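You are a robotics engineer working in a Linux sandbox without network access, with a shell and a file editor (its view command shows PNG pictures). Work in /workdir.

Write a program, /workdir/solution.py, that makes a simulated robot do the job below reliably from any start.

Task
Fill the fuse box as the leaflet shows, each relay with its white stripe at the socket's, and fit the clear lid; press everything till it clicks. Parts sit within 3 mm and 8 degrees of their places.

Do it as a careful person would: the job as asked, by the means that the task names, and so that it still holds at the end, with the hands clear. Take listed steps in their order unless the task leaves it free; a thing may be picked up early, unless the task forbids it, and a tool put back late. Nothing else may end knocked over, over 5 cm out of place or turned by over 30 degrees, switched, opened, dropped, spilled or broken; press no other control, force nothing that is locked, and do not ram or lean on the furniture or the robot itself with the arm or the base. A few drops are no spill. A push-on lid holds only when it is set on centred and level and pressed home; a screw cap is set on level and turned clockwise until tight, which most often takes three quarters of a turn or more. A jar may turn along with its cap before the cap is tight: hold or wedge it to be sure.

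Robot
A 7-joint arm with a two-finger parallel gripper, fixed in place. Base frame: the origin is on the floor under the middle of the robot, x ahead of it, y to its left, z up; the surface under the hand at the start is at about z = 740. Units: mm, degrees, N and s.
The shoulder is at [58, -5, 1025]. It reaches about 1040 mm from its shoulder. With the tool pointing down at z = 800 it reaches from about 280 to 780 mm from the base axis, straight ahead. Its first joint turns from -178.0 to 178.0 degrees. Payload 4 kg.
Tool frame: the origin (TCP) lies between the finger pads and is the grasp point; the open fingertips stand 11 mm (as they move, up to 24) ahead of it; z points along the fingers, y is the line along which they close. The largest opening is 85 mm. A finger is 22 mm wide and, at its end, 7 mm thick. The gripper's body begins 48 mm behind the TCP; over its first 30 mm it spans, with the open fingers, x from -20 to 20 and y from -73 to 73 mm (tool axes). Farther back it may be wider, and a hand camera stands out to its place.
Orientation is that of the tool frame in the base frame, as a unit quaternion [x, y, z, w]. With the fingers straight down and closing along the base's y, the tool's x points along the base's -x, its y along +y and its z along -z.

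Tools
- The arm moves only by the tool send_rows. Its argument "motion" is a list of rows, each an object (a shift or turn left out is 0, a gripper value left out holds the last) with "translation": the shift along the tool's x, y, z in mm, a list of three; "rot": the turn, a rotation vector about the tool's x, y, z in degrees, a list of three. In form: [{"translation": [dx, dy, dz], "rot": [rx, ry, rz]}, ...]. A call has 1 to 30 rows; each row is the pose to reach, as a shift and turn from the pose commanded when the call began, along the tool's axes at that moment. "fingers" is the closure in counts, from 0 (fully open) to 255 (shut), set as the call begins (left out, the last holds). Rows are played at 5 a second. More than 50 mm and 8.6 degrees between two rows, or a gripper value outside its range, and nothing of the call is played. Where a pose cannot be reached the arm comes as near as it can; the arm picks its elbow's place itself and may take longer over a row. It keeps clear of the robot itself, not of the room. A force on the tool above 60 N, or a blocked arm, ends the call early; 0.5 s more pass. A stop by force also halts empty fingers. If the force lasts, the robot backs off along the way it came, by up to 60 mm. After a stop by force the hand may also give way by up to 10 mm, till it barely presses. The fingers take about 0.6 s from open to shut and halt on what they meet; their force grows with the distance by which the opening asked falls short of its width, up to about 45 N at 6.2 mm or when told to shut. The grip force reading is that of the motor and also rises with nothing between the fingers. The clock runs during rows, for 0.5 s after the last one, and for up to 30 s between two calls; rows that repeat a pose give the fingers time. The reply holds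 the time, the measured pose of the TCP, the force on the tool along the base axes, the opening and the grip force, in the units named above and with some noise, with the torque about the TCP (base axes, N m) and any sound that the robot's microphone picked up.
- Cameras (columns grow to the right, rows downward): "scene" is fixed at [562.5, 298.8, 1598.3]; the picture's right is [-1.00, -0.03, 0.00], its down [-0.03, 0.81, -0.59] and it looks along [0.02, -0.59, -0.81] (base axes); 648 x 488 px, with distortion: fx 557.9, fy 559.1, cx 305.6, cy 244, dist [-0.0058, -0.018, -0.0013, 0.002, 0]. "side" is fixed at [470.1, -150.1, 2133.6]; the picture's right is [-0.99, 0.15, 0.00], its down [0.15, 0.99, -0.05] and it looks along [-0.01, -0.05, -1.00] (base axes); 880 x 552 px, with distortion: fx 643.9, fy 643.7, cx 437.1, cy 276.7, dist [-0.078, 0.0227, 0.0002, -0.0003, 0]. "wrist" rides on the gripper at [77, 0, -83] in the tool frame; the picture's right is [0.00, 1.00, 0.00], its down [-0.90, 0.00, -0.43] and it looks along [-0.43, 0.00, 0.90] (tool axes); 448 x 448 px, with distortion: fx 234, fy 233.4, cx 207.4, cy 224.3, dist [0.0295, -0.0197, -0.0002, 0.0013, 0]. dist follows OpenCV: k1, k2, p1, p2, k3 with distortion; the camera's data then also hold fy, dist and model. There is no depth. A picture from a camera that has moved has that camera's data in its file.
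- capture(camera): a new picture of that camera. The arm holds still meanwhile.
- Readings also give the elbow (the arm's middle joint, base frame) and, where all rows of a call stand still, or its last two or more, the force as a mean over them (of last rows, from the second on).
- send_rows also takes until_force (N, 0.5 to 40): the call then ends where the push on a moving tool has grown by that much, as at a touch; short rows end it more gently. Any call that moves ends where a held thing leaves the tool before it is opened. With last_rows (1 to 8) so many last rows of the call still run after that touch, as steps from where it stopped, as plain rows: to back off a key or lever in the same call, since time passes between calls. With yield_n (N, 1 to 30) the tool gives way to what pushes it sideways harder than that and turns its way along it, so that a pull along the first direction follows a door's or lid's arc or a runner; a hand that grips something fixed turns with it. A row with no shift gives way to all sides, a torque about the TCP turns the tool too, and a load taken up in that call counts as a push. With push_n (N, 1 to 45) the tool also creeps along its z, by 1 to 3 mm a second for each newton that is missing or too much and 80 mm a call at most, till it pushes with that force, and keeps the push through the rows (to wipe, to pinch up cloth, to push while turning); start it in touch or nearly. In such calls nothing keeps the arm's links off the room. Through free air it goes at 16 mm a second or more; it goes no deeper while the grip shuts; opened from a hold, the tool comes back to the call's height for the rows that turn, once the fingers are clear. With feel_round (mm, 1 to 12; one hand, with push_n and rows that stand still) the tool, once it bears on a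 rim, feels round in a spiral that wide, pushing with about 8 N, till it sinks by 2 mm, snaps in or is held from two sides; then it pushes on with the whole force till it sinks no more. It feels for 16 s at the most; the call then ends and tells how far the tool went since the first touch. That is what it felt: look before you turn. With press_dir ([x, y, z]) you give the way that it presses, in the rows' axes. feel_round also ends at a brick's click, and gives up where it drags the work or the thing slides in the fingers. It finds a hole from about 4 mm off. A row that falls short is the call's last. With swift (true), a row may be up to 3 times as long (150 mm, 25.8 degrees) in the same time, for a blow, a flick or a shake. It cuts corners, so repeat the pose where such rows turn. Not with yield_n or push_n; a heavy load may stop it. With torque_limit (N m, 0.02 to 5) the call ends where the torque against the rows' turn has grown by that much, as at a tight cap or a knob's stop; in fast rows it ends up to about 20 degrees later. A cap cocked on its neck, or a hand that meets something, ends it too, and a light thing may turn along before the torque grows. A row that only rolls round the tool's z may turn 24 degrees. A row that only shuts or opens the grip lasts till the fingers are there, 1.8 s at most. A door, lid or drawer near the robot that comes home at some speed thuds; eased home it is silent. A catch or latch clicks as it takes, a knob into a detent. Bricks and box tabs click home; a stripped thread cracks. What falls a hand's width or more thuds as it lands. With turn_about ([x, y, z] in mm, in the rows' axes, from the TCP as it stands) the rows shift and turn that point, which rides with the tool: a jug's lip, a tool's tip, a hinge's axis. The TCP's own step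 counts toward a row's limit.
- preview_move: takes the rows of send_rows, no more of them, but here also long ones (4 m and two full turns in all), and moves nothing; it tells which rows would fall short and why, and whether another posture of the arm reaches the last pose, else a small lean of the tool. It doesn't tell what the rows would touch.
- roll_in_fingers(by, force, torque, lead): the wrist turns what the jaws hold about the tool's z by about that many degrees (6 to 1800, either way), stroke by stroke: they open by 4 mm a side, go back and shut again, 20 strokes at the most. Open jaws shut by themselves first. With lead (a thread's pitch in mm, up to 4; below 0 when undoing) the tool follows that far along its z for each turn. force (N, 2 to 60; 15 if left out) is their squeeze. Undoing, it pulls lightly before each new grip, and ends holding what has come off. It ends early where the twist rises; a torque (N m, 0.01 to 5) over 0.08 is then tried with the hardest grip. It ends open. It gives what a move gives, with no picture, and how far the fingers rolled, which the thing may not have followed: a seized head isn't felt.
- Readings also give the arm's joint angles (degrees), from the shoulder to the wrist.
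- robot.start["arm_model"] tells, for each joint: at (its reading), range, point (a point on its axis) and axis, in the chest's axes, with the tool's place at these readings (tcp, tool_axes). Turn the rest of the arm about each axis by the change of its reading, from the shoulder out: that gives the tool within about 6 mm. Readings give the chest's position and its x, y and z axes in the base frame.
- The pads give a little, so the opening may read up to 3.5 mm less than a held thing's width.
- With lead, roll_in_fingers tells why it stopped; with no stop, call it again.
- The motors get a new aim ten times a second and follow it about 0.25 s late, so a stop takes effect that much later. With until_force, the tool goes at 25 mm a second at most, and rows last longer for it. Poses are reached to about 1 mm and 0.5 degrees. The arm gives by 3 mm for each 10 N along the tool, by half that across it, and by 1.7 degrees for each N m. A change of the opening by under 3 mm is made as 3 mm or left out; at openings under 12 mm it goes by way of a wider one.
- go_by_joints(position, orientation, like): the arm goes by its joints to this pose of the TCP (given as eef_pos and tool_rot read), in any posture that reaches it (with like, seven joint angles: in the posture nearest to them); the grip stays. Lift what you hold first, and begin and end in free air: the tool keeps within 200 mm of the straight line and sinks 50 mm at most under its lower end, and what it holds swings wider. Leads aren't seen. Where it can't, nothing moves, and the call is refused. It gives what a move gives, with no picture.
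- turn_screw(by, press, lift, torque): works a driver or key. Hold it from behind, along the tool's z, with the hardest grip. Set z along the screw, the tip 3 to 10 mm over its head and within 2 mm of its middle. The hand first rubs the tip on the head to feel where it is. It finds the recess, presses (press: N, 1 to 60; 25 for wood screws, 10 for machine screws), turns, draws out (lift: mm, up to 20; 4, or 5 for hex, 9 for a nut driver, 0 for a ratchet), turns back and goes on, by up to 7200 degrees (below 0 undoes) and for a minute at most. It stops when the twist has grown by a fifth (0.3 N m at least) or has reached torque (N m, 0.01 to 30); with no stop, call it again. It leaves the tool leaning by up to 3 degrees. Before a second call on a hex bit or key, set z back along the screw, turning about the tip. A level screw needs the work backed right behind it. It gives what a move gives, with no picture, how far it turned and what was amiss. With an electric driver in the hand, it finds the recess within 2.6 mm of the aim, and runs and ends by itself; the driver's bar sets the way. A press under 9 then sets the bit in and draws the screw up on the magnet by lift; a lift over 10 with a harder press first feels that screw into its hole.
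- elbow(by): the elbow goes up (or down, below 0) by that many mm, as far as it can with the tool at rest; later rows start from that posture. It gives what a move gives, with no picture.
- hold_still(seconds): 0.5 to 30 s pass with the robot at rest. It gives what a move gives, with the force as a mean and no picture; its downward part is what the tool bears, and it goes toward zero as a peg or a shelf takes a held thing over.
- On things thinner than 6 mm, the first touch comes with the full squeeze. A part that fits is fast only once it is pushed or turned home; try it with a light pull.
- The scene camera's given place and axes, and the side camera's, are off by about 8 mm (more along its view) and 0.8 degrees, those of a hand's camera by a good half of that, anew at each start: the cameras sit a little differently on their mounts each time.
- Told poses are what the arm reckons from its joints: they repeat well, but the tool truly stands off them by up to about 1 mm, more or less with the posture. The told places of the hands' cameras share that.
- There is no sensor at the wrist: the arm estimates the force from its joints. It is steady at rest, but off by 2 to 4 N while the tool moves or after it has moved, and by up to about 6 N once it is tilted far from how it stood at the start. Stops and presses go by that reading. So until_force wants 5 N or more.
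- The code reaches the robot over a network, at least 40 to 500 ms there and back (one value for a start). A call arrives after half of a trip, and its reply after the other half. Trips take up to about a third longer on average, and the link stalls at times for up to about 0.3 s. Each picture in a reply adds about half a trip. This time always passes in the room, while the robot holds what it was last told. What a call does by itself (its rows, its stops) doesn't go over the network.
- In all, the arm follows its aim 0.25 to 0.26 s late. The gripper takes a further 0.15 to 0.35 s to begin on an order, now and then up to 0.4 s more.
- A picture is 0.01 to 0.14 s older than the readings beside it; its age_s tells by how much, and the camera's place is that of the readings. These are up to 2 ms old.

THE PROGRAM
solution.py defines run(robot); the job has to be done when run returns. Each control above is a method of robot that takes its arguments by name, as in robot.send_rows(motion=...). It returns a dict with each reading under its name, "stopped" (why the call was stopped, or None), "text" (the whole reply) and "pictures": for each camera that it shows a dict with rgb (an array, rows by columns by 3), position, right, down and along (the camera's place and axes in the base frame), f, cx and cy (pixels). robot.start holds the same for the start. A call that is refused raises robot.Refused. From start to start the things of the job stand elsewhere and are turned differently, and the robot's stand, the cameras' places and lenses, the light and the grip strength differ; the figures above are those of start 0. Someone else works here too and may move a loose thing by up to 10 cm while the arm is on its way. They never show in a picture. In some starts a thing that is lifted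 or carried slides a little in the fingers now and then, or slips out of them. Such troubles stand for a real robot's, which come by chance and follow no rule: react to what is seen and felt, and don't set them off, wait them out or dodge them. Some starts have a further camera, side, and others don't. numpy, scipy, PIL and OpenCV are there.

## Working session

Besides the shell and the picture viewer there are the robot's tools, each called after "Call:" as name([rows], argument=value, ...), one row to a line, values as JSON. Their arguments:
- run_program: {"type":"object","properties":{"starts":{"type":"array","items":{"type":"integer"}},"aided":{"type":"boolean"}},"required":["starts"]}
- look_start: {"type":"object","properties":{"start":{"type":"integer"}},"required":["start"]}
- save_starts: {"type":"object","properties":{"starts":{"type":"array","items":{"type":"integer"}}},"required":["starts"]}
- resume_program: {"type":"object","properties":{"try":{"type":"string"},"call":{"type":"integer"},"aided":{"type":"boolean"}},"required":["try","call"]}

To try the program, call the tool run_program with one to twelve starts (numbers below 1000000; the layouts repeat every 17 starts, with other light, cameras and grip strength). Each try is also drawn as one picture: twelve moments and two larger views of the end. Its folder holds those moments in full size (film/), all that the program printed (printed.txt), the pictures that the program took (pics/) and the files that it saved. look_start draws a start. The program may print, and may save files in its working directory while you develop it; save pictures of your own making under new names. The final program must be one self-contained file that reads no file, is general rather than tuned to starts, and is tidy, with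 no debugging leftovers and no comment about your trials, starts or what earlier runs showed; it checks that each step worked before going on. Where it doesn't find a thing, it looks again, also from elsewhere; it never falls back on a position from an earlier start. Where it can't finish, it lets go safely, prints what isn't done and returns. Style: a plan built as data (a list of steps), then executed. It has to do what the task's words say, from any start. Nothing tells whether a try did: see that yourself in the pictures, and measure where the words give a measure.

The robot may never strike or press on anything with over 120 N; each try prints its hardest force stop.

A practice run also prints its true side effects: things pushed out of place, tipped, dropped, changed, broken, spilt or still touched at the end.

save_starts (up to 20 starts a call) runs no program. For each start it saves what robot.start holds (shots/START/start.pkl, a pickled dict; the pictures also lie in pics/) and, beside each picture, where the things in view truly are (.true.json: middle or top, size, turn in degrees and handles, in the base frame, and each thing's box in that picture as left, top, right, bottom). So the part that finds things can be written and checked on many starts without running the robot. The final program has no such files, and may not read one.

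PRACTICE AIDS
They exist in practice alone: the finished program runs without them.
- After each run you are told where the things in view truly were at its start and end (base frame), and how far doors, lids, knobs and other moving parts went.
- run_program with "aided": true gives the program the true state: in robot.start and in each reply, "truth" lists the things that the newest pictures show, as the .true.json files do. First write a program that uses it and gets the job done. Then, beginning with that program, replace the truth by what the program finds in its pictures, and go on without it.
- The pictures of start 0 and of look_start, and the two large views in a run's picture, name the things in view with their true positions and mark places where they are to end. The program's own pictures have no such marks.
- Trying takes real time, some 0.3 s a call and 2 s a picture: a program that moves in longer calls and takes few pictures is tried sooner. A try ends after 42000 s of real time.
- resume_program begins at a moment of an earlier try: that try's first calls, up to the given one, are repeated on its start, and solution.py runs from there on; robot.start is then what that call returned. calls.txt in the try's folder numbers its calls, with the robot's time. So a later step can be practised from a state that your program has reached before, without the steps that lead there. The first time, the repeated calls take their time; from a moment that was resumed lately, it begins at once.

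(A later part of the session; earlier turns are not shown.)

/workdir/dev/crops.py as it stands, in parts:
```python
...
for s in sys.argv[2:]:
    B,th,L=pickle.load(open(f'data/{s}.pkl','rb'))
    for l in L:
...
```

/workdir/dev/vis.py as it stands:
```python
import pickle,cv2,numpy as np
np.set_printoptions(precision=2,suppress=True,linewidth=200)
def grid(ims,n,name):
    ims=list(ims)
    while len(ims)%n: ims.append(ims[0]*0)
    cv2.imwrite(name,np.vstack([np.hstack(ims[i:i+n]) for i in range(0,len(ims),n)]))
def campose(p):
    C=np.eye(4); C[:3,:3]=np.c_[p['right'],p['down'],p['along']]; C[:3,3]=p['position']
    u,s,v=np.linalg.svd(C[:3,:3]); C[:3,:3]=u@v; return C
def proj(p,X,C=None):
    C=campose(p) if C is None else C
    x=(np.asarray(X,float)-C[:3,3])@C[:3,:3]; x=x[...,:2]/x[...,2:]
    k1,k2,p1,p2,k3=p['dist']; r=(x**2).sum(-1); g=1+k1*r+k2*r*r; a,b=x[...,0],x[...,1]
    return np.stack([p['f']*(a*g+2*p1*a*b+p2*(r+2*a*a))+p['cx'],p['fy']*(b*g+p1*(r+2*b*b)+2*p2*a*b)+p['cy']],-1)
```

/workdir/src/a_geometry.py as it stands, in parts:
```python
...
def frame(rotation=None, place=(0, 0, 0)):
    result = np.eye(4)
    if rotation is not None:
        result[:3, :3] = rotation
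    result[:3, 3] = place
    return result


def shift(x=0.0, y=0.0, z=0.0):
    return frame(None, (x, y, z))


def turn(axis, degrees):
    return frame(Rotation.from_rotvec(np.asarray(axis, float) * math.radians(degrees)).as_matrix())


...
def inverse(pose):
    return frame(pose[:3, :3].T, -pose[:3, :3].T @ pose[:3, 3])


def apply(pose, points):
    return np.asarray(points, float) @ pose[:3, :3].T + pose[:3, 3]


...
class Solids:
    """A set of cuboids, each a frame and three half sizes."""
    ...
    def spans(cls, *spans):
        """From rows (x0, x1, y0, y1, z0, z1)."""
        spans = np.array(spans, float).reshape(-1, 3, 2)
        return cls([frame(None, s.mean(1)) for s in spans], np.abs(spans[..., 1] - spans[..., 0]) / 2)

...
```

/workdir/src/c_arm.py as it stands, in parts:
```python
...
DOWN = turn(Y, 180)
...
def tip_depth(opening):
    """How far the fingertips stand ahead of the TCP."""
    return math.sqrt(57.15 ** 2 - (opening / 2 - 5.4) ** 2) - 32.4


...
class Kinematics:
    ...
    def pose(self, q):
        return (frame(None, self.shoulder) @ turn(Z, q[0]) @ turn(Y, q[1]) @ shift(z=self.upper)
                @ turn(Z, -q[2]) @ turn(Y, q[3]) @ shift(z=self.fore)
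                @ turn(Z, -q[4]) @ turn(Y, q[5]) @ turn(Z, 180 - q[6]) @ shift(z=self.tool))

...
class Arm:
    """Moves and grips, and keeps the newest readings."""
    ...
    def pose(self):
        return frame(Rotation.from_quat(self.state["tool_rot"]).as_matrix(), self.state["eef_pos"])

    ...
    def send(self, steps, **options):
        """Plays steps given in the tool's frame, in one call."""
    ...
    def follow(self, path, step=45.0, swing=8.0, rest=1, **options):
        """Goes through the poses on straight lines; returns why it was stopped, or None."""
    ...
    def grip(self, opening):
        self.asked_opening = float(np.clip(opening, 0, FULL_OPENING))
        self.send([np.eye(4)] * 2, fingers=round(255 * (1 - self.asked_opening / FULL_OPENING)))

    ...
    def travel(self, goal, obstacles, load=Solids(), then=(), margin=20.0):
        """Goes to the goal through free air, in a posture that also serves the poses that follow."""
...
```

View /workdir/v/a.png

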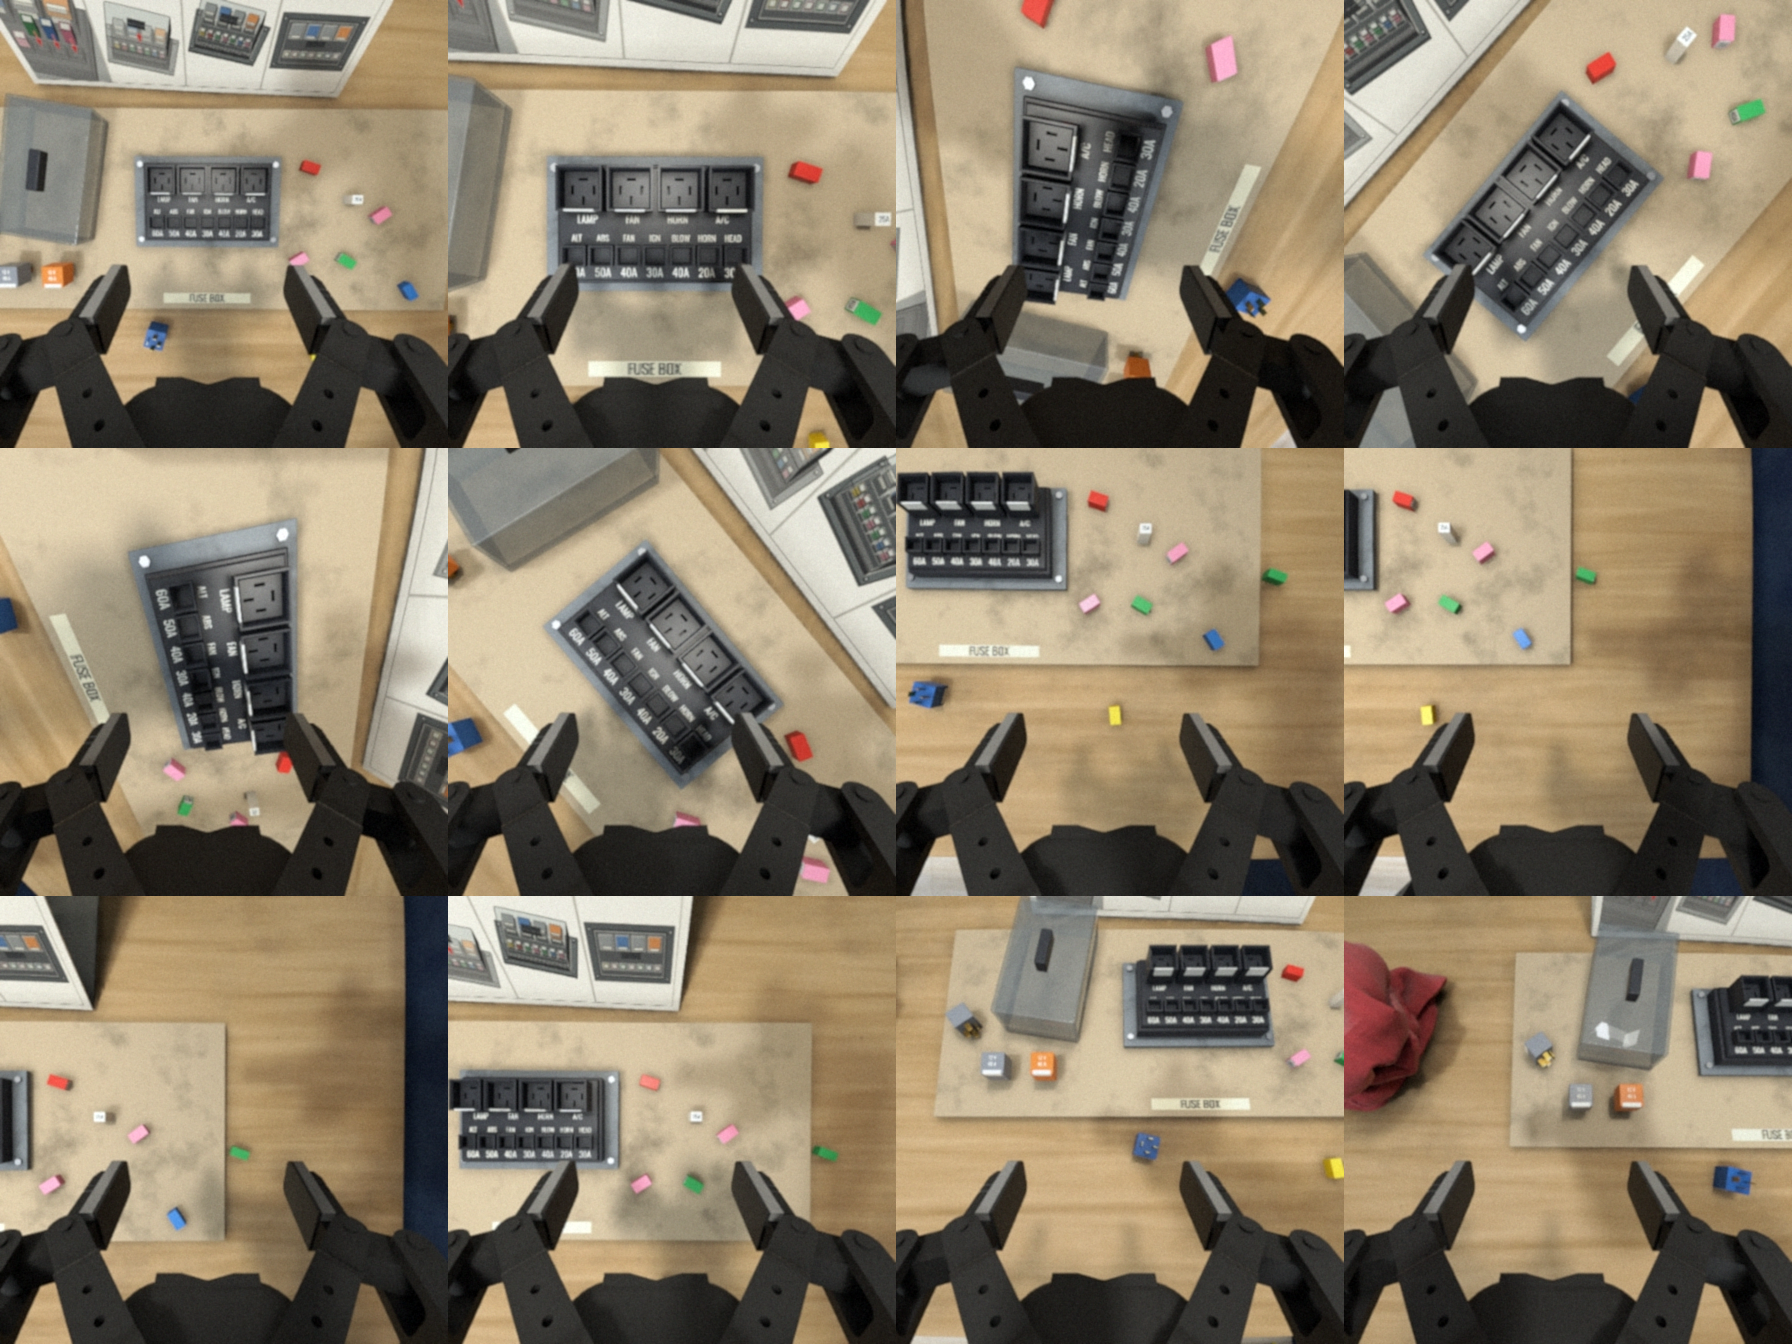

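```bash
cd /workdir; cat > /tmp/a.py <<'E'
import sys,json,glob; sys.path.insert(0,'dev')
from vis import *
exec(open('src/a_geometry.py').read())
for s in range(17):
    th={}
    for f in glob.glob(f'shots/{s}/pics/*.true.json'):
        for t in json.load(open(f))['things']: th[(t['name'],tuple(t['centre']))]=t
    o=[t for t in th.values() if t['name']=='orange relay'][0]
    B=frame(None,[o['centre'][0],o['centre'][1],749])@turn(Z,o['yaw'])@shift(205,100)
    sh=apply(inverse(B),(58,0,1025))
    print(s,o['yaw'],'sh',sh[:2].round(),' | '.join(f"{t['name'][:2]}{t['name'].split()[1][0]} {apply(inverse(B),t['centre']).round().astype(int).tolist()} {(t['yaw']-o['yaw'])%360:.0f} {t['tilt']}" for t in th.values() if 'size' in t and ('lid' in t['name'] or ('relay' in t['name'] and t['tilt']!=0) or ('fuse' in t['name'] and t['tilt']!=90))))
E
python /tmp/a.py
```

```text
0 -135.0 sh [ 189. -620.] blr [-137, -189, 5] 227 90 | grr [-308, -150, 14] 261 90 | cll [-235, 30, 32] 0 0
1 -135.0 sh [ 189. -620.] blr [-71, -181, 8] 270 80 | grr [-341, -59, 14] 134 90 | grf [199, -75, 12] 0 0 | cll [-235, 30, 32] 0 0 | enf [0, 0, 28] 0 0 | fub [0, -15, -5] 0 0 | whf [200, 5, 12] 0 0
2 -135.0 sh [ 139. -670.] blr [-163, -182, 8] 270 80 | grr [-390, -94, 5] 116 90 | cll [-286, 34, 32] 194 0 | whf [200, 5, 12] 0 0 | enf [0, 0, 28] 0 0 | fub [0, -15, -5] 0 0
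3 -135.0 sh [ 139. -670.] blr [-151, -182, 5] 276 90 | grr [-343, -143, 14] 185 90 | grf [362, 39, 3] 54 111 | cll [-268, 21, 32] 187 0 | enf [0, 0, 28] 0 0 | fub [0, -15, -5] 0 0
4 -135.0 sh [  39. -620.] blr [-128, -157, 14] 285 90 | grr [-390, -159, 5] 125 90 | cll [-290, 57, 32] 17 0 | whf [200, 5, 12] 0 0
5 -135.0 sh [  39. -620.] blr [-129, -177, 9] 285 90 | grr [-344, -107, 14] 153 90 | cll [-271, 31, 32] 130 0 | enf [0, 0, 28] 0 0 | fub [0, -15, -5] 0 0 | whf [200, 5, 12] 0 0
6 -135.0 sh [  89. -670.] blr [-76, -200, 9] 256 180 | grr [-314, -35, 14] 331 90 | cll [-202, 36, 32] 261 0
7 -135.0 sh [  89. -670.] blr [-153, -193, 5] 119 90 | grr [-339, -131, 14] 175 90 | grf [362, 46, 3] 235 67 | grf [221, -166, 4] 208 63 | cll [-235, 30, 32] 0 0
8 -135.0 sh [ 189. -620.] blr [-122, -116, 14] 120 90 | grr [-382, -82, 5] 141 90 | cll [-282, 34, 32] 20 0 | enf [0, 0, 28] 0 0 | fub [0, -15, -5] 0 0 | whf [200, 5, 12] 0 0
9 -90.0 sh [ 130. -553.] blr [-85, -146, 14] 270 90 | grr [-338, -96, 14] 92 90 | grf [200, -75, 12] 0 0 | cll [-228, 1, 32] 177 0 | enf [0, 0, 28] 0 0 | fub [0, -15, -5] 0 0
10 -135.0 sh [  39. -620.] blr [-173, -188, 5] 31 90 | grr [-344, -179, 5] 53 90 | ref [150, 5, 12] 0 0 | pif [134, -171, 2] 188 67 | blf [323, -164, 4] 217 64 | cll [-273, 40, 32] 101 0 | whf [200, 5, 12] 0 0 | enf [0, 0, 28] 0 0 | fub [0, -15, -5] 0 0
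11 -135.0 sh [ 139. -620.] blr [-76, -180, 7] 263 65 | grr [-311, -76, 14] 62 90 | cll [-205, 36, 32] 5 0 | whf [199, 5, 12] 0 0 | enf [-1, 0, 28] 0 0 | fub [0, -15, -5] 0 0
12 -135.0 sh [  39. -620.] blr [-95, -193, 5] 145 90 | grr [-312, -130, 14] 172 90 | yef [250, -75, 12] 0 0 | cll [-253, 26, 32] 337 0
13 -135.0 sh [  89. -620.] blr [-156, -131, 14] 182 90 | grr [-382, -43, 5] 273 90 | grf [200, -75, 12] 0 0 | cll [-235, 30, 32] 0 0 | enf [1, 0, 28] 0 0 | fub [0, -15, -5] 0 0
14 -90.0 sh [ 180. -553.] blr [-77, -179, 5] 93 90 | grr [-331, -169, 12] 270 106 | grf [200, -75, 12] 0 0 | cll [-189, 19, 32] 94 0
15 -135.0 sh [  39. -720.] blr [-70, -156, 14] 276 90 | grr [-291, -183, 8] 270 80 | yef [221, -174, 2] 213 73 | cll [-245, 50, 32] 205 0
16 -135.0 sh [  89. -620.] blr [-105, -192, 5] 56 90 | grr [-313, -67, 14] 81 90 | cll [-200, 24, 32] 92 0 | whf [201, 5, 12] 0 0 | enf [1, 0, 28] 0 0
```

```bash
cd /workdir; cat > dev/e4.py <<'E'
import pickle,time,re
def run(robot):
    arm=Arm(robot); K=arm.kinematics; log=[]
    th={ (t['name'],tuple(t['centre'])):t for t in robot.start['truth']}
    o=[t for t in th.values() if t['name']=='orange relay'][0]
    B=frame(None,[o['centre'][0],o['centre'][1],749])@turn(Z,o['yaw'])@shift(205,100); Bi=inverse(B)
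    obst=Solids.spans((-900,900,-450,400,-100,0),(-102,102,-64,64,0,60),(-400,-110,-60,140,0,66),(-240,220,150,400,0,100),(-240,220,200,400,0,200),(-240,220,250,400,0,270),(-900,900,350,500,0,900),(600,900,-900,900,0,900),(-800,-420,-250,100,0,100)).at(B)
    def say(tag):
        s=arm.state; T=Bi@arm.pose
        extra=[l for l in s['text'].split('\n') if re.search('sound|click|heard|felt|thud|sank|touch',l)]
        print(tag,T[:3,3].round(1),'F',(Bi[:3,:3]@s['wrist_force']).round(1),'op',s['opening'],s['grasp_force'],s['stopped'],extra,{k:v for k,v in s.items() if k not in robot.start and k not in('truth','text','stopped')} if 0 else '')
    def snap(tag):
        c=robot.capture(camera='wrist'); log.append({**arm.state,**c,'tag':tag})
        return c['truth']
    def where(name,tr): print('   truth',[(apply(Bi,t['centre']).round(1).tolist(),(t['yaw']-o['yaw'])%360,t['tilt']) for t in tr if t['name']==name])
    def at(x,y,z,yaw): return B@shift(x,y,z)@turn(Z,yaw)@DOWN
    def job(name,src,top,width,depth,dst,rim,yaw,pre):
        tip=tip_depth(width)
        G=at(*src,top-depth+tip,yaw)
        arm.grip(width+pre)
        arm.travel(G@shift(z=-60),obst); snap('above')
        arm.follow([G]); snap('at'); arm.grip(0); say('gripped'); snap('held')
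        arm.follow([G@shift(z=-90)]); say('lifted'); where(name,snap('lifted'))
        H=at(*dst,rim+top-depth+tip+6,yaw)
        arm.travel(H@shift(z=-30),obst); arm.follow([H]); say('hover'); where(name,snap('hover'))
        arm.follow([H@shift(z=30)],until_force=8,rest=0); say('touch'); print(arm.state['text']); where(name,snap('touch'))
        for f in (10,20,30,40):
            arm.send([np.eye(4)]*6,push_n=f); say('push%d'%f)
        print(arm.state['text']); where(name,snap('pushed'))
        arm.grip(width+4); say('open')
        arm.follow([arm.pose@shift(z=-40)]); where(name,snap('released'))
        arm.grip(0); P=arm.pose
        arm.follow([P@shift(z=60)],until_force=6,rest=0); say('touch top'); print('tip',tip_depth(0))
        for f in (20,30,45):
            arm.send([np.eye(4)]*6,push_n=f); say('press%d'%f)
        arm.follow([P@shift(z=-40)]); where(name,snap('pressed'))
    job('orange relay',(-205,-100),36,28,10,(57,27),44,-90,20)
    job('green fuse',(200,-75),24,12,9,(-22,-25),42,-180,16)
    pickle.dump((B,list(th.values()),log),open('log.pkl','wb'))
E
cat src/a_geometry.py src/c_arm.py dev/e4.py > solution.py
```

```text
(no output)
```

Call:
run_program(starts=[9], aided=true)

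```text
start 9: the program ran to its end; ended at 81 s after 61 calls; force stops 1, the hardest at 75 N; side effects: none; picture: runs/008_start9/film.png
truly, at the start (base frame, mm): grey relay middle [511.0, 395.0, 767.0], turned -90.0 degrees; blue relay middle [465.0, 215.0, 763.0], turned -180.0 degrees; grey relay middle [515.0, 468.0, 763.0], turned 2.0 degrees; orange relay middle [511.0, 335.0, 767.0], turned -90.0 degrees; yellow fuse middle [537.0, -104.0, 755.0], turned 22.0 degrees; red fuse middle [633.0, -14.0, 755.0], turned -78.0 degrees; green fuse middle [680.0, -157.0, 755.0], turned 89.0 degrees; pink fuse middle [497.0, -20.0, 755.0], turned 18.0 degrees; green fuse middle [536.0, -70.0, 761.0], turned -90.0 degrees; blue fuse middle [514.0, -240.0, 747.0], turned 108.0 degrees; pink fuse middle [565.0, -142.0, 755.0], turned -96.0 degrees; clear lid middle [612.0, 358.0, 781.0], turned 87.0 degrees; engine fuse box middle [611.0, 130.0, 777.0], turned -90.0 degrees; fuse box board middle [596.0, 130.0, 744.0], turned -90.0 degrees
truly, at the end (base frame, mm): grey relay middle [511.0, 395.0, 767.0], turned -90.0 degrees; blue relay middle [465.0, 215.0, 763.0], turned -178.0 degrees; grey relay middle [516.0, 468.0, 763.0], turned 2.0 degrees; orange relay middle [638.0, 74.0, 800.0], turned -90.0 degrees; yellow fuse middle [537.0, -104.0, 755.0], turned 22.0 degrees; red fuse middle [633.0, -14.0, 755.0], turned -78.0 degrees; green fuse middle [680.0, -157.0, 755.0], turned 89.0 degrees; pink fuse middle [497.0, -20.0, 755.0], turned 18.0 degrees; green fuse middle [529.0, 155.0, 755.0], turned -89.0 degrees; blue fuse middle [514.0, -240.0, 747.0], turned 108.0 degrees; pink fuse middle [565.0, -142.0, 755.0], turned -96.0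 degrees; clear lid middle [612.0, 358.0, 781.0], turned 87.0 degrees; engine fuse box middle [611.0, 130.0, 777.0], turned -90.0 degrees; fuse box board middle [596.0, 130.0, 744.0], turned -90.0 degrees; white fuse middle [616.0, -70.0, 761.0], turned -90.0 degrees; fuse box leaflet middle [861.0, 130.0, 873.0], turned -90.0 degrees
, 0.0, 2)]
touch [-21.5 -24.5  81.3] F [ 0.6 -1.6  0. ] op 12.2 43.9 stopped in row 1: the force on the tool changed by as much as was asked; the commanded pose now lies on the row's line, as far along as the tool got [] 
time_s: 60.6
eef_pos: [586.5, 151.5, 830.3]
tool_rot: [-0.707, 0.708, -0.003, 0.0]
wrist_force: [-1.6, -0.6, 0.0]
wrist_torque: [0.22, -0.08, -0.07]
opening: 12.2
grasp_force: 43.9
joint angles: [17.6, 44.2, 2.8, 82.1, -2.2, 53.6, -104.4]
elbow: [342.0, 84.1, 1326.0]
joints allow a turn about the tool's z of: [110.0, -320.0]
chest position: [-0.1, -0.1, 1024.8]
chest axes: [[1.0, 0.0, 0.0], [0.0, 1.0, 0.0], [0.0, 0.0, 1.0]]
stopped in row 1: the force on the tool changed by as much as was asked; the commanded pose now lies on the row's line, as far along as the tool got
   truth [([287.0, 69.0, 6.0], 179.0, 90), ([-21.0, -24.0, 54.0], 0.0, 1)]
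push10 [-21.3 -23.   81.5] F [ 1.1 -4.  10.4] op 12.2 43.5 None [] 
push20 [-21.5 -22.8  81.4] F [ 1.  -6.8 19.9] op 12.2 43.7 None [] 
push30 [-22.  -22.3  81.3] F [ 2.9 -9.1 30.6] op 12.2 43.8 None [] 
push40 [-22.  -22.5  79.8] F [  2.6 -10.5  39.4] op 12.2 43.3 None [] 
time_s: 68.0
eef_pos: [588.5, 152.0, 828.8]
tool_rot: [-0.707, 0.708, -0.002, 0.005]
wrist_force: [-10.5, -2.6, 39.4]
mean force: [-10.67, -2.84, 38.12]
wrist_torque: [-0.1, 0.07, 0.09]
opening: 12.2
grasp_force: 43.3
joint angles: [17.4, 44.4, 2.7, 82.1, -2.6, 52.9, -103.9]
elbow: [342.9, 82.8, 1325.1]
joints allow a turn about the tool's z of: [110.0, -330.0]
chest position: [-1.0, -0.3, 1024.8]
chest axes: [[1.0, 0.0, 0.001], [0.0, 1.0, 0.0003], [-0.001, -0.0003, 1.0]]
   truth [([287.0, 69.0, 6.0], 179.0, 90), ([-22.0, -22.0, 54.0], 0.0, 1)]
open [-21.7 -20.7  79.7] F [-0.4 -1.5  0. ] op 15.7 0.0 None [] 
   truth [([287.0, 69.0, 6.0], 179.0, 90), ([-22.0, -29.0, 47.0], 0.0, 59)]
touch top [-21.4 -24.5  76.2] F [-0.  -1.1  0.3] op 0.0 35.0 stopped in row 1: the force on the tool changed by as much as was asked; the commanded pose now lies on the row's line, as far along as the tool got [] 
tip 24.494309908812504
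press20 [-21.7 -19.3  72. ] F [ 0.1  1.4 16.3] op 0.0 35.4 None [] 
press30 [-22.3 -13.8  66.4] F [ 0.4  5.7 28.3] op 0.0 35.4 None [] 
press45 [-22.8  -9.   59.8] F [-1.   0.3 -0.6] op 0.0 0.1 stopped in row 3: the force on the tool passed its limit at 75 N (the readings are from after the stop); the commanded pose is now the measured one [] 
   truth [([287.0, 69.0, 6.0], 179.0, 90), ([-25.0, -82.0, 6.0], 1.0, 90)]
```

```bash
cd /workdir; grep -v -E '^(time_s|eef_pos|tool_rot|wrist_|opening|grasp_f|joint|elbow|chest)' runs/008_start9/printed.txt | head -40 | cut -c1-220; cat > /tmp/a.py <<'E'
import sys; sys.path.insert(0,'dev')
from vis import *
B,th,log=pickle.load(open('runs/008_start9/log.pkl','rb'))
print([l['tag'] for l in log])
grid([cv2.resize(l['pictures']['wrist']['rgb'][90:330,90:330,::-1],None,fx=1.6,fy=1.6,interpolation=cv2.INTER_CUBIC) for l in log],5,'v/a.png')
E
python /tmp/a.py
```

```text
gripped [-205.6  -99.6   50.5] F [ 0.   0.3 -1.2] op 28.2 43.8 None [] 
lifted [-204.  -100.2  140.1] F [-1.  -1.  -1.4] op 28.2 43.2 None [] 
   truth [([-204.0, -101.0, 108.0], 0.0, 1)]
hover [ 57.   27.4 100.4] F [ 0.3 -1.4 -0.8] op 28.2 44.1 None [] 
   truth [([57.0, 27.0, 68.0], 0.0, 0)]
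touch [56.6 27.8 91.9] F [ 0.3 -0.2  1.7] op 28.2 43.5 stopped in row 1: the force on the tool changed by as much as was asked; the commanded pose now lies on the row's line, as far along as the tool got [] 
stopped in row 1: the force on the tool changed by as much as was asked; the commanded pose now lies on the row's line, as far along as the tool got
   truth [([57.0, 27.0, 60.0], 0.0, 0)]
push10 [56.7 28.1 90.5] F [ 0.3 -3.2 10. ] op 28.2 43.6 None [] 
push20 [56.7 28.  87.9] F [ 0.6 -6.6 20.4] op 28.2 43.6 None [] 
push30 [56.6 28.1 82.5] F [-0.1 -7.1 25.1] op 28.2 44.0 None ['heard: snap'] 
push40 [56.6 28.1 82.4] F [  0.9 -14.   40.1] op 28.2 44.0 None [] 
mean force: [-13.0, -0.8, 37.51]
   truth [([57.0, 27.0, 51.0], 0.0, 0)]
open [56.6 28.  82.4] F [-0.2 -0.8  0.1] op 31.7 0.1 None [] 
   truth [([57.0, 27.0, 51.0], 0.0, 0)]
touch top [56.8 27.4 92. ] F [-0.2 -1.3 -0.3] op 0.0 35.2 stopped in row 1: the force on the tool changed by as much as was asked; the commanded pose now lies on the row's line, as far along as the tool got [] 
tip 24.494309908812504
press20 [56.8 27.6 91.9] F [ 1.1 -8.5 20.4] op 0.0 33.7 None [] 
press30 [56.8 27.6 91.9] F [  1.7 -12.6  31.2] op 0.0 33.6 None [] 
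press45 [56.8 27.6 91.8] F [  2.4 -17.7  44.9] op 0.0 33.9 None [] 
   truth [([57.0, 27.0, 51.0], 0.0, 0)]
gripped [199.5 -74.6  39.5] F [ 0.2 -1.6 -0.5] op 12.2 43.5 None [] 
lifted [200.  -76.2 130.5] F [-1.1 -0.9 -1.8] op 12.2 43.7 None [] 
   truth [([287.0, 69.0, 6.0], 179.0, 90), ([200.0, -76.0, 103.0], 0.0, 2)]
hover [-21.1 -24.7  87.6] F [-0.6 -1.1 -0.7] op 12.2 43.9 None [] 
   truth [([287.0, 69.0, 6.0], 179.0, 90), ([-21.0, -25.0, 60.0], 0.0, 2)]
touch [-21.5 -24.5  81.3] F [ 0.6 -1.6  0. ] op 12.2 43.9 stopped in row 1: the force on the tool changed by as much as was asked; the commanded pose now lies on the row's line, as far along as the tool got [] 
stopped in row 1: the force on the tool changed by as much as was asked; the commanded pose now lies on the row's line, as far along as the tool got
   truth [([287.0, 69.0, 6.0], 179.0, 90), ([-21.0, -24.0, 54.0], 0.0, 1)]
push10 [-21.3 -23.   81.5] F [ 1.1 -4.  10.4] op 12.2 43.5 None [] 
push20 [-21.5 -22.8  81.4] F [ 1.  -6.8 19.9] op 12.2 43.7 None [] 
push30 [-22.  -22.3  81.3] F [ 2.9 -9.1 30.6] op 12.2 43.8 None [] 
push40 [-22.  -22.5  79.8] F [  2.6 -10.5  39.4] op 12.2 43.3 None [] 
mean force: [-10.67, -2.84, 38.12]
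   truth [([287.0, 69.0, 6.0], 179.0, 90), ([-22.0, -22.0, 54.0], 0.0, 1)]
open [-21.7 -20.7  79.7] F [-0.4 -1.5  0. ] op 15.7 0.0 None [] 
   truth [([287.0, 69.0, 6.0], 179.0, 90), ([-22.0, -29.0, 47.0], 0.0, 59)]
touch top [-21.4 -24.5  76.2] F [-0.  -1.1  0.3] op 0.0 35.0 stopped in row 1: the force on the tool changed by as much as was asked; the commanded pose now lies on the row's line, as far along as the tool got [] 
tip 24.494309908812504
['above', 'at', 'held', 'lifted', 'hover', 'touch', 'pushed', 'released', 'pressed', 'above', 'at', 'held', 'lifted', 'hover', 'touch', 'pushed', 'released', 'pressed']
```

View /workdir/v/a.png

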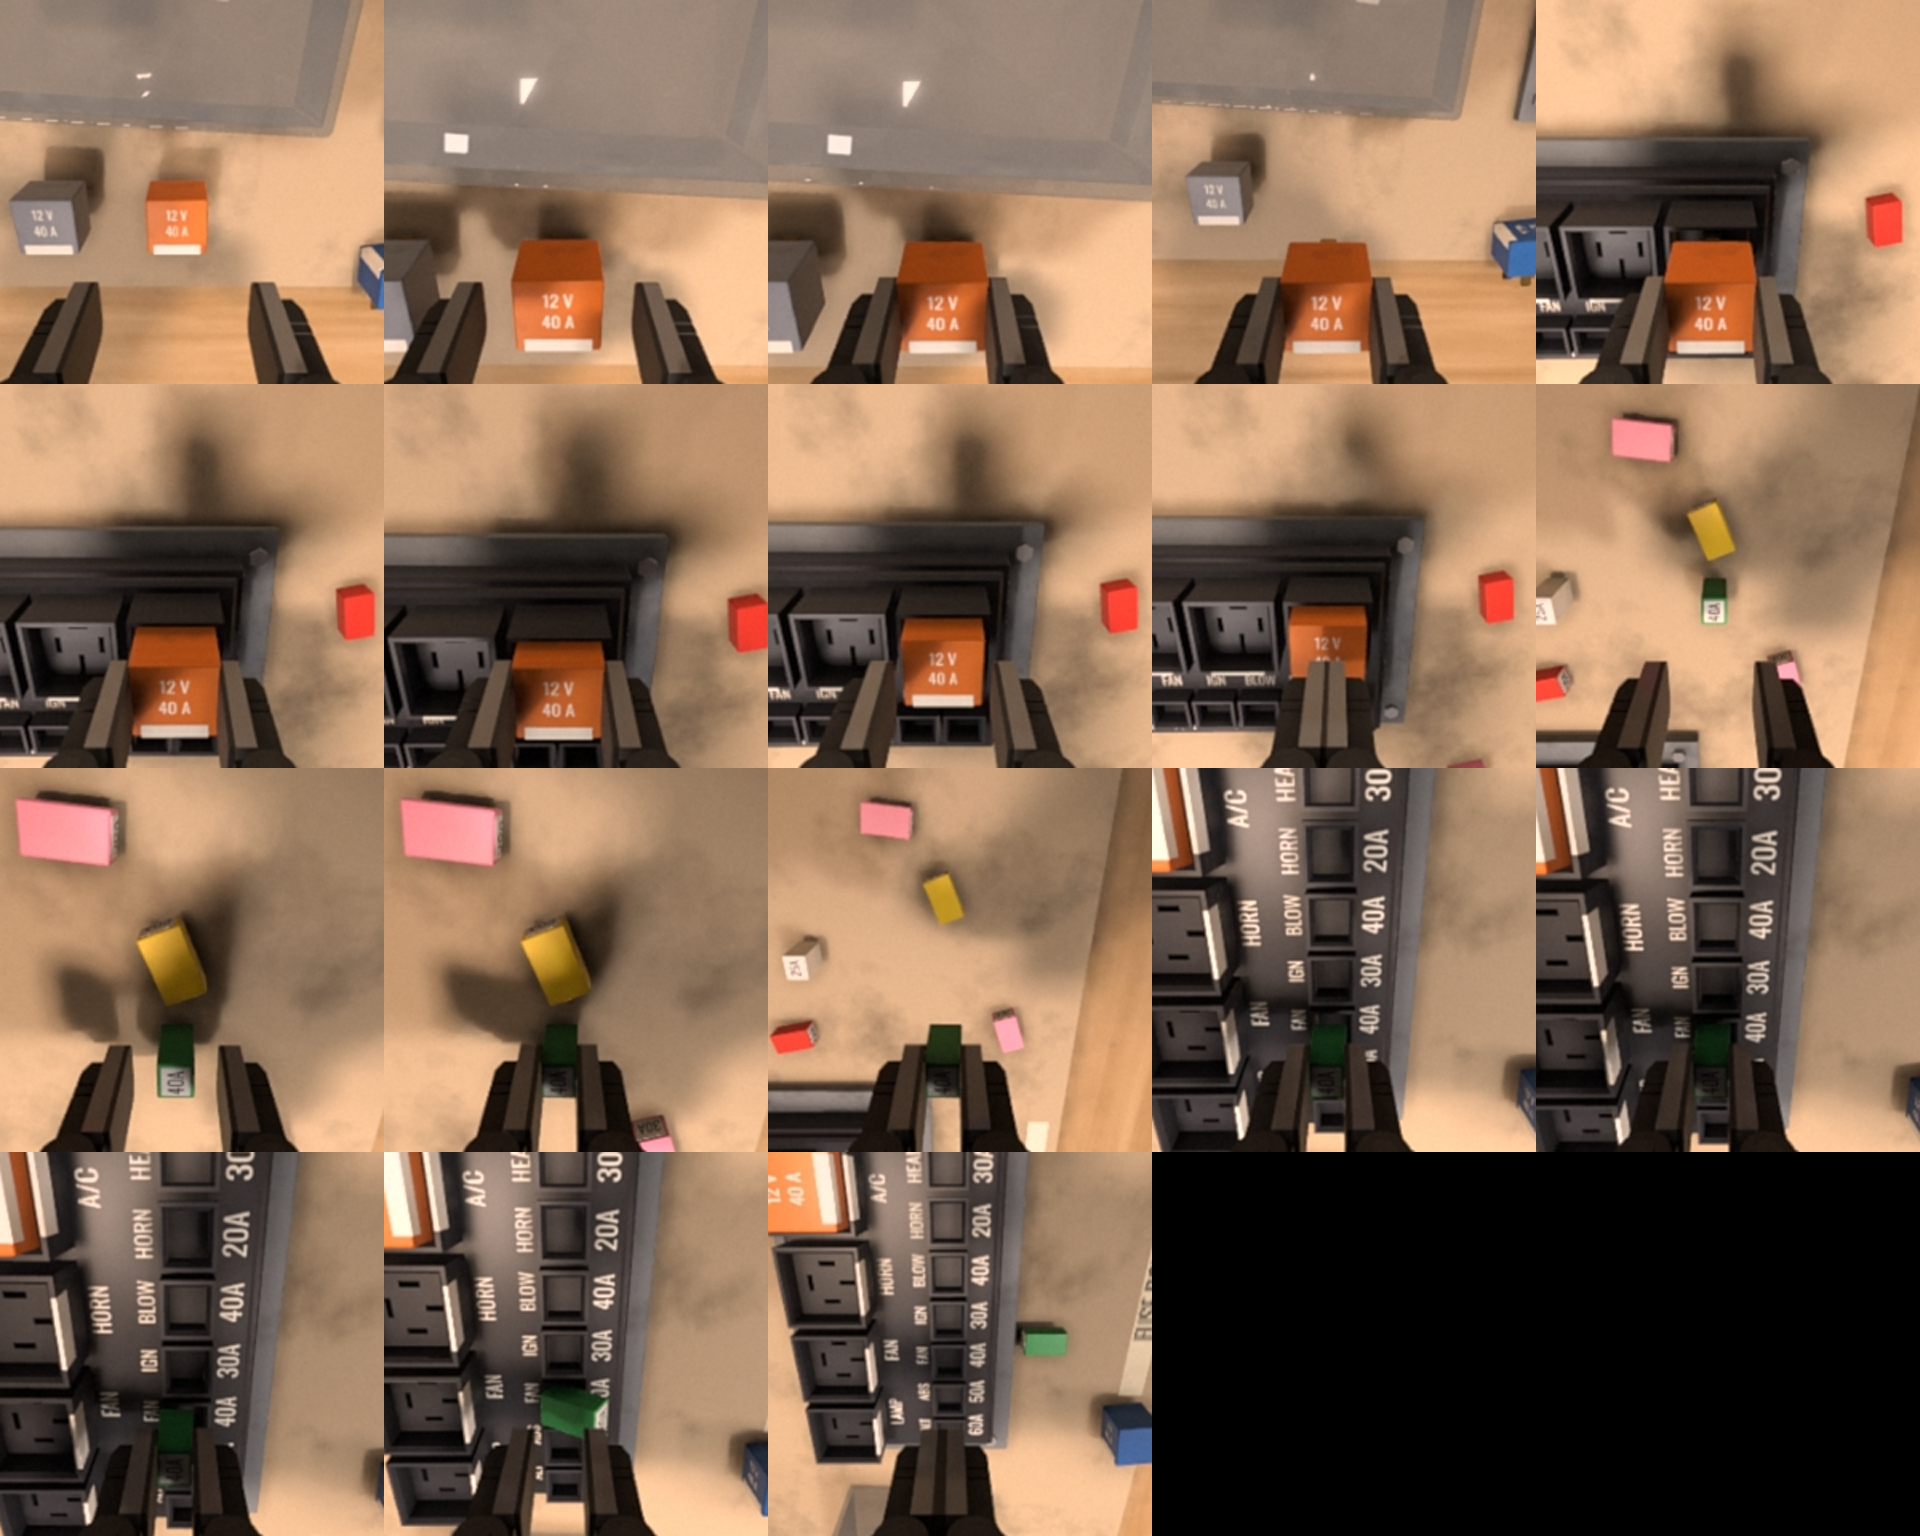

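```bash
cd /workdir; python - <<'E'
s=open('dev/e4.py').read()
head=s[:s.index("    def job(")]
open('dev/head.py','w').write(head)
open('dev/e5.py','w').write(head+'''
    tip=tip_depth(12); G=at(200,-75,24-9+tip,-180)
    arm.grip(28); arm.travel(G@shift(z=-60),obst); arm.follow([G]); arm.grip(0); arm.follow([G@shift(z=-90)])
    z0=42+24-9+tip
    arm.travel(at(-22,-26,z0+30,-180),obst)
    def probe(x,y):
        H=at(x,y,z0+4,-180); arm.follow([H]); p=(Bi@arm.pose)[:3,3]
        arm.follow([H@shift(z=9)],until_force=5,rest=0); T=(Bi@arm.pose)[:3,3]
        print('probe',x,y,p.round(1),T.round(1),'sunk %.1f'%(z0-T[2]),bool(arm.state['stopped']),arm.state['wrist_force'])
        arm.follow([arm.pose@shift(z=-10)],rest=0)
    for y in (-28,-27.5,-27,-26.5,-26,-25.5,-25,-24.5): probe(-22,y)
    for x in (-24,-23.5,-23,-22.5,-21.5,-21,-20.5,-20): probe(x,-26)
    where('green fuse',snap('x'))
    for dx,dy in ((2,2),):
        H=at(-22+dx,-26+dy,z0+4,-180); arm.follow([H]); arm.follow([H@shift(z=9)],until_force=5,rest=0); say('touch')
        t=arm.state['time_s']; arm.send([np.eye(4)]*3,push_n=12,feel_round=4); say('feel'); print(arm.state['time_s']-t,arm.state['text'].split('chest axes')[1][60:]); where('green fuse',snap('x'))
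    for f in (15,20,25,30):
        arm.send([np.eye(4)]*6,push_n=f); say('push%d'%f); where('green fuse',snap('x'))
    arm.grip(18); say('open'); arm.follow([arm.pose@shift(z=-40)]); where('green fuse',snap('released'))
    arm.grip(0); P=at(-22,-26,100,-180); arm.follow([P])
    arm.follow([P@shift(z=60)],until_force=6,rest=0); say('touch top')
    for f in (20,30,45):
        arm.send([np.eye(4)]*6,push_n=f); say('press%d'%f)
    arm.follow([P@shift(z=-40)]); where('green fuse',snap('pressed'))
    # lid
    l=[t for t in th.values() if 'lid' in t['name']][0]; c=apply(Bi,l['centre']); ly=l['yaw']-o['yaw']
    G=at(c[0],c[1],64-11+tip,ly%180-360+0); arm.grip(40)
    arm.travel(G@shift(z=-60),obst); snap('lid'); arm.follow([G]); arm.grip(0); say('lid grip'); snap('lid'); arm.follow([G@shift(z=-100)]); say('lifted'); where('clear lid',snap('lid'))
    H=at(0,0,64-11+tip+75,-180); arm.follow([at(0,0,64-11+tip+100,-180),H]); where('clear lid',snap('lid'))
    arm.follow([H@shift(z=70)],until_force=6,rest=0); say('touch'); where('clear lid',snap('lid'))
    for f in (10,20,30,40):
        arm.send([np.eye(4)]*6,push_n=f); say('push%d'%f); where('clear lid',snap('x'))
    arm.grip(30); arm.follow([arm.pose@shift(z=-80)]); where('clear lid',snap('lid'))
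    pickle.dump((B,list(th.values()),log),open('log.pkl','wb'))
''')
E
cat src/a_geometry.py src/c_arm.py dev/e5.py > solution.py
```

```text
(no output)
```

Call:
run_program(starts=[9], aided=true)

```text
start 9: the program ran to its end; ended at 127 s after 103 calls; force stops 0; side effects: none; picture: runs/009_start9/film.png
truly, at the start (base frame, mm): grey relay middle [511.0, 395.0, 767.0], turned -90.0 degrees; blue relay middle [465.0, 215.0, 763.0], turned -180.0 degrees; grey relay middle [515.0, 468.0, 763.0], turned 2.0 degrees; orange relay middle [511.0, 335.0, 767.0], turned -90.0 degrees; yellow fuse middle [537.0, -104.0, 755.0], turned 22.0 degrees; red fuse middle [633.0, -14.0, 755.0], turned -78.0 degrees; green fuse middle [680.0, -157.0, 755.0], turned 89.0 degrees; pink fuse middle [497.0, -20.0, 755.0], turned 18.0 degrees; green fuse middle [536.0, -70.0, 761.0], turned -90.0 degrees; blue fuse middle [514.0, -240.0, 747.0], turned 108.0 degrees; pink fuse middle [565.0, -142.0, 755.0], turned -96.0 degrees; clear lid middle [612.0, 358.0, 781.0], turned 87.0 degrees; engine fuse box middle [611.0, 130.0, 777.0], turned -90.0 degrees; fuse box board middle [596.0, 130.0, 744.0], turned -90.0 degrees
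truly, at the end (base frame, mm): grey relay middle [511.0, 395.0, 767.0], turned -90.0 degrees; blue relay middle [465.0, 215.0, 763.0], turned -173.0 degrees; grey relay middle [516.0, 468.0, 763.0], turned 2.0 degrees; orange relay middle [511.0, 335.0, 767.0], turned -90.0 degrees; yellow fuse middle [537.0, -104.0, 755.0], turned 22.0 degrees; red fuse middle [633.0, -14.0, 755.0], turned -78.0 degrees; green fuse middle [680.0, -157.0, 755.0], turned 89.0 degrees; pink fuse middle [497.0, -20.0, 755.0], turned 18.0 degrees; green fuse middle [585.0, 152.0, 793.0], turned -90.0 degrees; blue fuse middle [514.0, -240.0, 747.0], turned 108.0 degrees; pink fuse middle [565.0, -142.0, 755.0], turned -96.0 degrees; clear lid middle [611.0, 130.0, 807.0], turned 90.0 degrees; engine fuse box middle [611.0, 130.0, 777.0], turned -90.0 degrees; fuse box board middle [596.0, 130.0, 744.0], turned -90.0 degrees; white fuse middle [616.0, -70.0, 761.0], turned -90.0 degrees; fuse box leaflet middle [861.0, 130.0, 873.0], turned -90.0 degrees
rom two sides; the commanded pose is now the measured one'] 
5.699999999999989  snap
stopped in row 3: it sank and bears again, or is held from two sides; the commanded pose is now the measured one
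   truth [([287.0, 69.0, 6.0], 179.0, 90), ([-22.0, -26.0, 44.0], 0.0, 1)]
push15 [-23.  -25.8  70.9] F [ 1.  -5.9 14.8] op 12.2 43.4 None [] 
   truth [([287.0, 69.0, 6.0], 179.0, 90), ([-22.0, -26.0, 44.0], 0.0, 1)]
push20 [-23.  -25.7  70.9] F [ 1.8 -8.4 21.6] op 12.2 43.4 None [] 
   truth [([287.0, 69.0, 6.0], 179.0, 90), ([-22.0, -26.0, 44.0], 0.0, 1)]
push25 [-23.  -25.7  70.8] F [ 2.3 -9.5 24.7] op 12.2 43.9 None [] 
   truth [([287.0, 69.0, 6.0], 179.0, 90), ([-22.0, -26.0, 44.0], 0.0, 1)]
push30 [-22.9 -25.7  70.7] F [  2.7 -11.3  29.8] op 12.2 43.5 None [] 
   truth [([287.0, 69.0, 6.0], 179.0, 90), ([-22.0, -26.0, 44.0], 0.0, 1)]
open [-22.9 -25.8  70.7] F [-0.6 -0.7 -0.8] op 17.6 0.0 None [] 
   truth [([287.0, 69.0, 6.0], 179.0, 90), ([-22.0, -26.0, 44.0], 0.0, 1)]
touch top [-21.8 -25.9  78.9] F [-0.7 -2.8  0.4] op 0.0 35.8 stopped in row 1: the force on the tool changed by as much as was asked; the commanded pose now lies on the row's line, as far along as the tool got [] 
press20 [-21.8 -25.7  78.6] F [ 1.4 -9.6 21.2] op 0.0 33.8 None [] 
press30 [-21.9 -25.7  78.6] F [  2.3 -12.5  29.6] op 0.0 33.8 None [] 
press45 [-21.9 -25.5  78.5] F [  4.2 -16.6  44. ] op 0.0 34.2 None [] 
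   truth [([287.0, 69.0, 6.0], 179.0, 90), ([-22.0, -26.0, 44.0], 0.0, 0)]
lid grip [-227.8    1.    77.4] F [ 1.8 -2.6  0.4] op 14.1 43.7 None [] 
lifted [-227.5    0.6  178.1] F [-0.9 -0.9 -3. ] op 14.1 44.1 None [] 
   truth [([-228.0, 1.0, 133.0], 177.0, 0)]
   truth [([0.0, 0.0, 107.0], 180.0, 0)]
touch [  0.   -0.3 104.8] F [-0.6 -1.3 -1.2] op 14.1 44.2 stopped in row 2: the force on the tool changed by as much as was asked; the commanded pose now lies on the row's line, as far along as the tool got [] 
   truth [([0.0, 0.0, 59.0], 180.0, 0)]
push10 [1.000e-01 2.000e-01 1.047e+02] F [ 0.1 -4.5  8.6] op 14.1 44.1 None [] 
   truth [([0.0, 1.0, 59.0], 180.0, 0)]
push20 [ -0.2  -0.2 103.4] F [ 1.1 -7.1 17.8] op 14.1 43.7 None ['heard: snap'] 
   truth [([0.0, 0.0, 58.0], 180.0, 0)]
push30 [-2.000e-01 -1.000e-01  1.034e+02] F [  1.9 -11.5  28.7] op 14.1 43.7 None [] 
   truth [([0.0, 0.0, 58.0], 180.0, 0)]
push40 [-2.000e-01 -1.000e-01  1.034e+02] F [  2.7 -14.3  37.7] op 14.1 44.0 None [] 
   truth [([0.0, 0.0, 58.0], 180.0, 0)]
   truth [([0.0, 0.0, 58.0], 180.0, 0)]
```

```bash
cd /workdir; head -40 $(ls -d runs/* | tail -1)/printed.txt | cut -c1-250
```

```text
probe -22 -28 [-21.8 -27.3  85.8] [-22.4 -28.4  80.9] sunk 0.8 True [0.0, 0.6, -0.3]
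probe -22 -27.5 [-22.2 -27.2  86.2] [-22.5 -27.3  80.7] sunk 1.0 True [-1.0, 0.4, 0.3]
probe -22 -27 [-21.8 -26.5  85.8] [-22.2 -27.   80.8] sunk 0.9 True [-0.4, -0.3, -0.1]
probe -22 -26.5 [-21.5 -25.9  85.1] [-22.7 -25.8  78.2] sunk 3.5 False [1.4, 0.5, 2.8]
probe -22 -26 [-21.8 -25.2  86.3] [-22.7 -25.7  77.8] sunk 3.9 True [-0.3, -0.3, 0.7]
probe -22 -25.5 [-22.5 -25.3  85.7] [-22.4 -25.6  78.1] sunk 3.6 False [-1.8, 1.8, 2.1]
probe -22 -25 [-22.5 -25.7  85.5] [-22.6 -25.7  78.6] sunk 3.1 True [-2.8, 0.3, -0.4]
probe -22 -24.5 [-21.6 -24.6  85.3] [-22.5 -25.5  79. ] sunk 2.7 True [-1.8, 1.3, -0.7]
probe -24 -26 [-24.9 -27.   86. ] [-22.8 -26.   77.3] sunk 4.4 False [-1.4, -0.6, 3.6]
probe -23.5 -26 [-23.3 -26.   86.3] [-22.7 -26.   77.2] sunk 4.5 True [-0.5, -0.4, 0.2]
probe -23 -26 [-23.  -26.   85.1] [-23.1 -25.9  78.2] sunk 3.5 False [-0.9, 0.0, 1.9]
probe -22.5 -26 [-22.9 -26.5  86.8] [-22.7 -25.9  77.7] sunk 4.0 True [-2.2, 0.7, 0.4]
probe -21.5 -26 [-21.2 -25.2  85.6] [-22.9 -25.9  77.5] sunk 4.2 False [-0.8, 2.5, 2.1]
probe -21 -26 [-21.8 -26.4  85.4] [-20.6 -25.3  81. ] sunk 0.7 True [-0.2, 0.6, -0.3]
probe -20.5 -26 [-20.7 -26.1  85.3] [-21.1 -25.4  81. ] sunk 0.7 True [-1.0, 0.2, 0.1]
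probe -20 -26 [-20.7 -26.3  86.1] [-19.9 -26.1  81. ] sunk 0.7 True [-0.7, 0.1, 0.1]
   truth [([287.0, 69.0, 6.0], 179.0, 90), ([-19.0, -26.0, 64.0], 0.0, 1)]
touch [-20.2 -24.3  80.9] F [-0.1 -0.2  0.2] op 12.2 44.1 stopped in row 1: the force on the tool changed by as much as was asked; the commanded pose now lies on the row's line, as far along as the tool got [] 
feel [-23.  -25.8  70.9] F [-0.7 -0.9 -0.1] op 12.2 43.3 stopped in row 3: it sank and bears again, or is held from two sides; the commanded pose is now the measured one ['the tool went since the first touch: [-2.2, 2.6, -10.0]', 'heard: snap', 'stop
5.699999999999989  snap
stopped in row 3: it sank and bears again, or is held from two sides; the commanded pose is now the measured one
   truth [([287.0, 69.0, 6.0], 179.0, 90), ([-22.0, -26.0, 44.0], 0.0, 1)]
push15 [-23.  -25.8  70.9] F [ 1.  -5.9 14.8] op 12.2 43.4 None [] 
   truth [([287.0, 69.0, 6.0], 179.0, 90), ([-22.0, -26.0, 44.0], 0.0, 1)]
push20 [-23.  -25.7  70.9] F [ 1.8 -8.4 21.6] op 12.2 43.4 None [] 
   truth [([287.0, 69.0, 6.0], 179.0, 90), ([-22.0, -26.0, 44.0], 0.0, 1)]
push25 [-23.  -25.7  70.8] F [ 2.3 -9.5 24.7] op 12.2 43.9 None [] 
   truth [([287.0, 69.0, 6.0], 179.0, 90), ([-22.0, -26.0, 44.0], 0.0, 1)]
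push30 [-22.9 -25.7  70.7] F [  2.7 -11.3  29.8] op 12.2 43.5 None [] 
   truth [([287.0, 69.0, 6.0], 179.0, 90), ([-22.0, -26.0, 44.0], 0.0, 1)]
open [-22.9 -25.8  70.7] F [-0.6 -0.7 -0.8] op 17.6 0.0 None [] 
   truth [([287.0, 69.0, 6.0], 179.0, 90), ([-22.0, -26.0, 44.0], 0.0, 1)]
touch top [-21.8 -25.9  78.9] F [-0.7 -2.8  0.4] op 0.0 35.8 stopped in row 1: the force on the tool changed by as much as was asked; the commanded pose now lies on the row's line, as far along as the tool got [] 
press20 [-21.8 -25.7  78.6] F [ 1.4 -9.6 21.2] op 0.0 33.8 None [] 
press30 [-21.9 -25.7  78.6] F [  2.3 -12.5  29.6] op 0.0 33.8 None [] 
press45 [-21.9 -25.5  78.5] F [  4.2 -16.6  44. ] op 0.0 34.2 None [] 
   truth [([287.0, 69.0, 6.0], 179.0, 90), ([-22.0, -26.0, 44.0], 0.0, 0)]
lid grip [-227.8    1.    77.4] F [ 1.8 -2.6  0.4] op 14.1 43.7 None [] 
lifted [-227.5    0.6  178.1] F [-0.9 -0.9 -3. ] op 14.1 44.1 None [] 
   truth [([-228.0, 1.0, 133.0], 177.0, 0)]
```

```bash
cd /workdir; cat > /tmp/a.py <<'E'
import sys; sys.path.insert(0,'dev')
from vis import *
ims=[]
for s in (5,6,10,11,13,14,15):
    B,th,log=pickle.load(open(f'data/{s}.pkl','rb'))
    n=0
    for l in log:
        if 'relay' in l['tag']:
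            c=eval(l['tag'][l['tag'].index('['):]); t=[t for t in th if t['centre']==c][0]
            if t['tilt']==0 and not (s in(5,13) and 'grey' in t['name']): continue
            p=l['pictures']['wrist']; u=proj(p,c)
            ims.append(cv2.resize(cv2.getRectSubPix(p['rgb'][...,::-1].copy(),(90,90),tuple(map(float,u))),None,fx=2.3,fy=2.3,interpolation=cv2.INTER_CUBIC))
grid(ims,9,'v/a.png')
E
python /tmp/a.py
```

```text
(no output)
```

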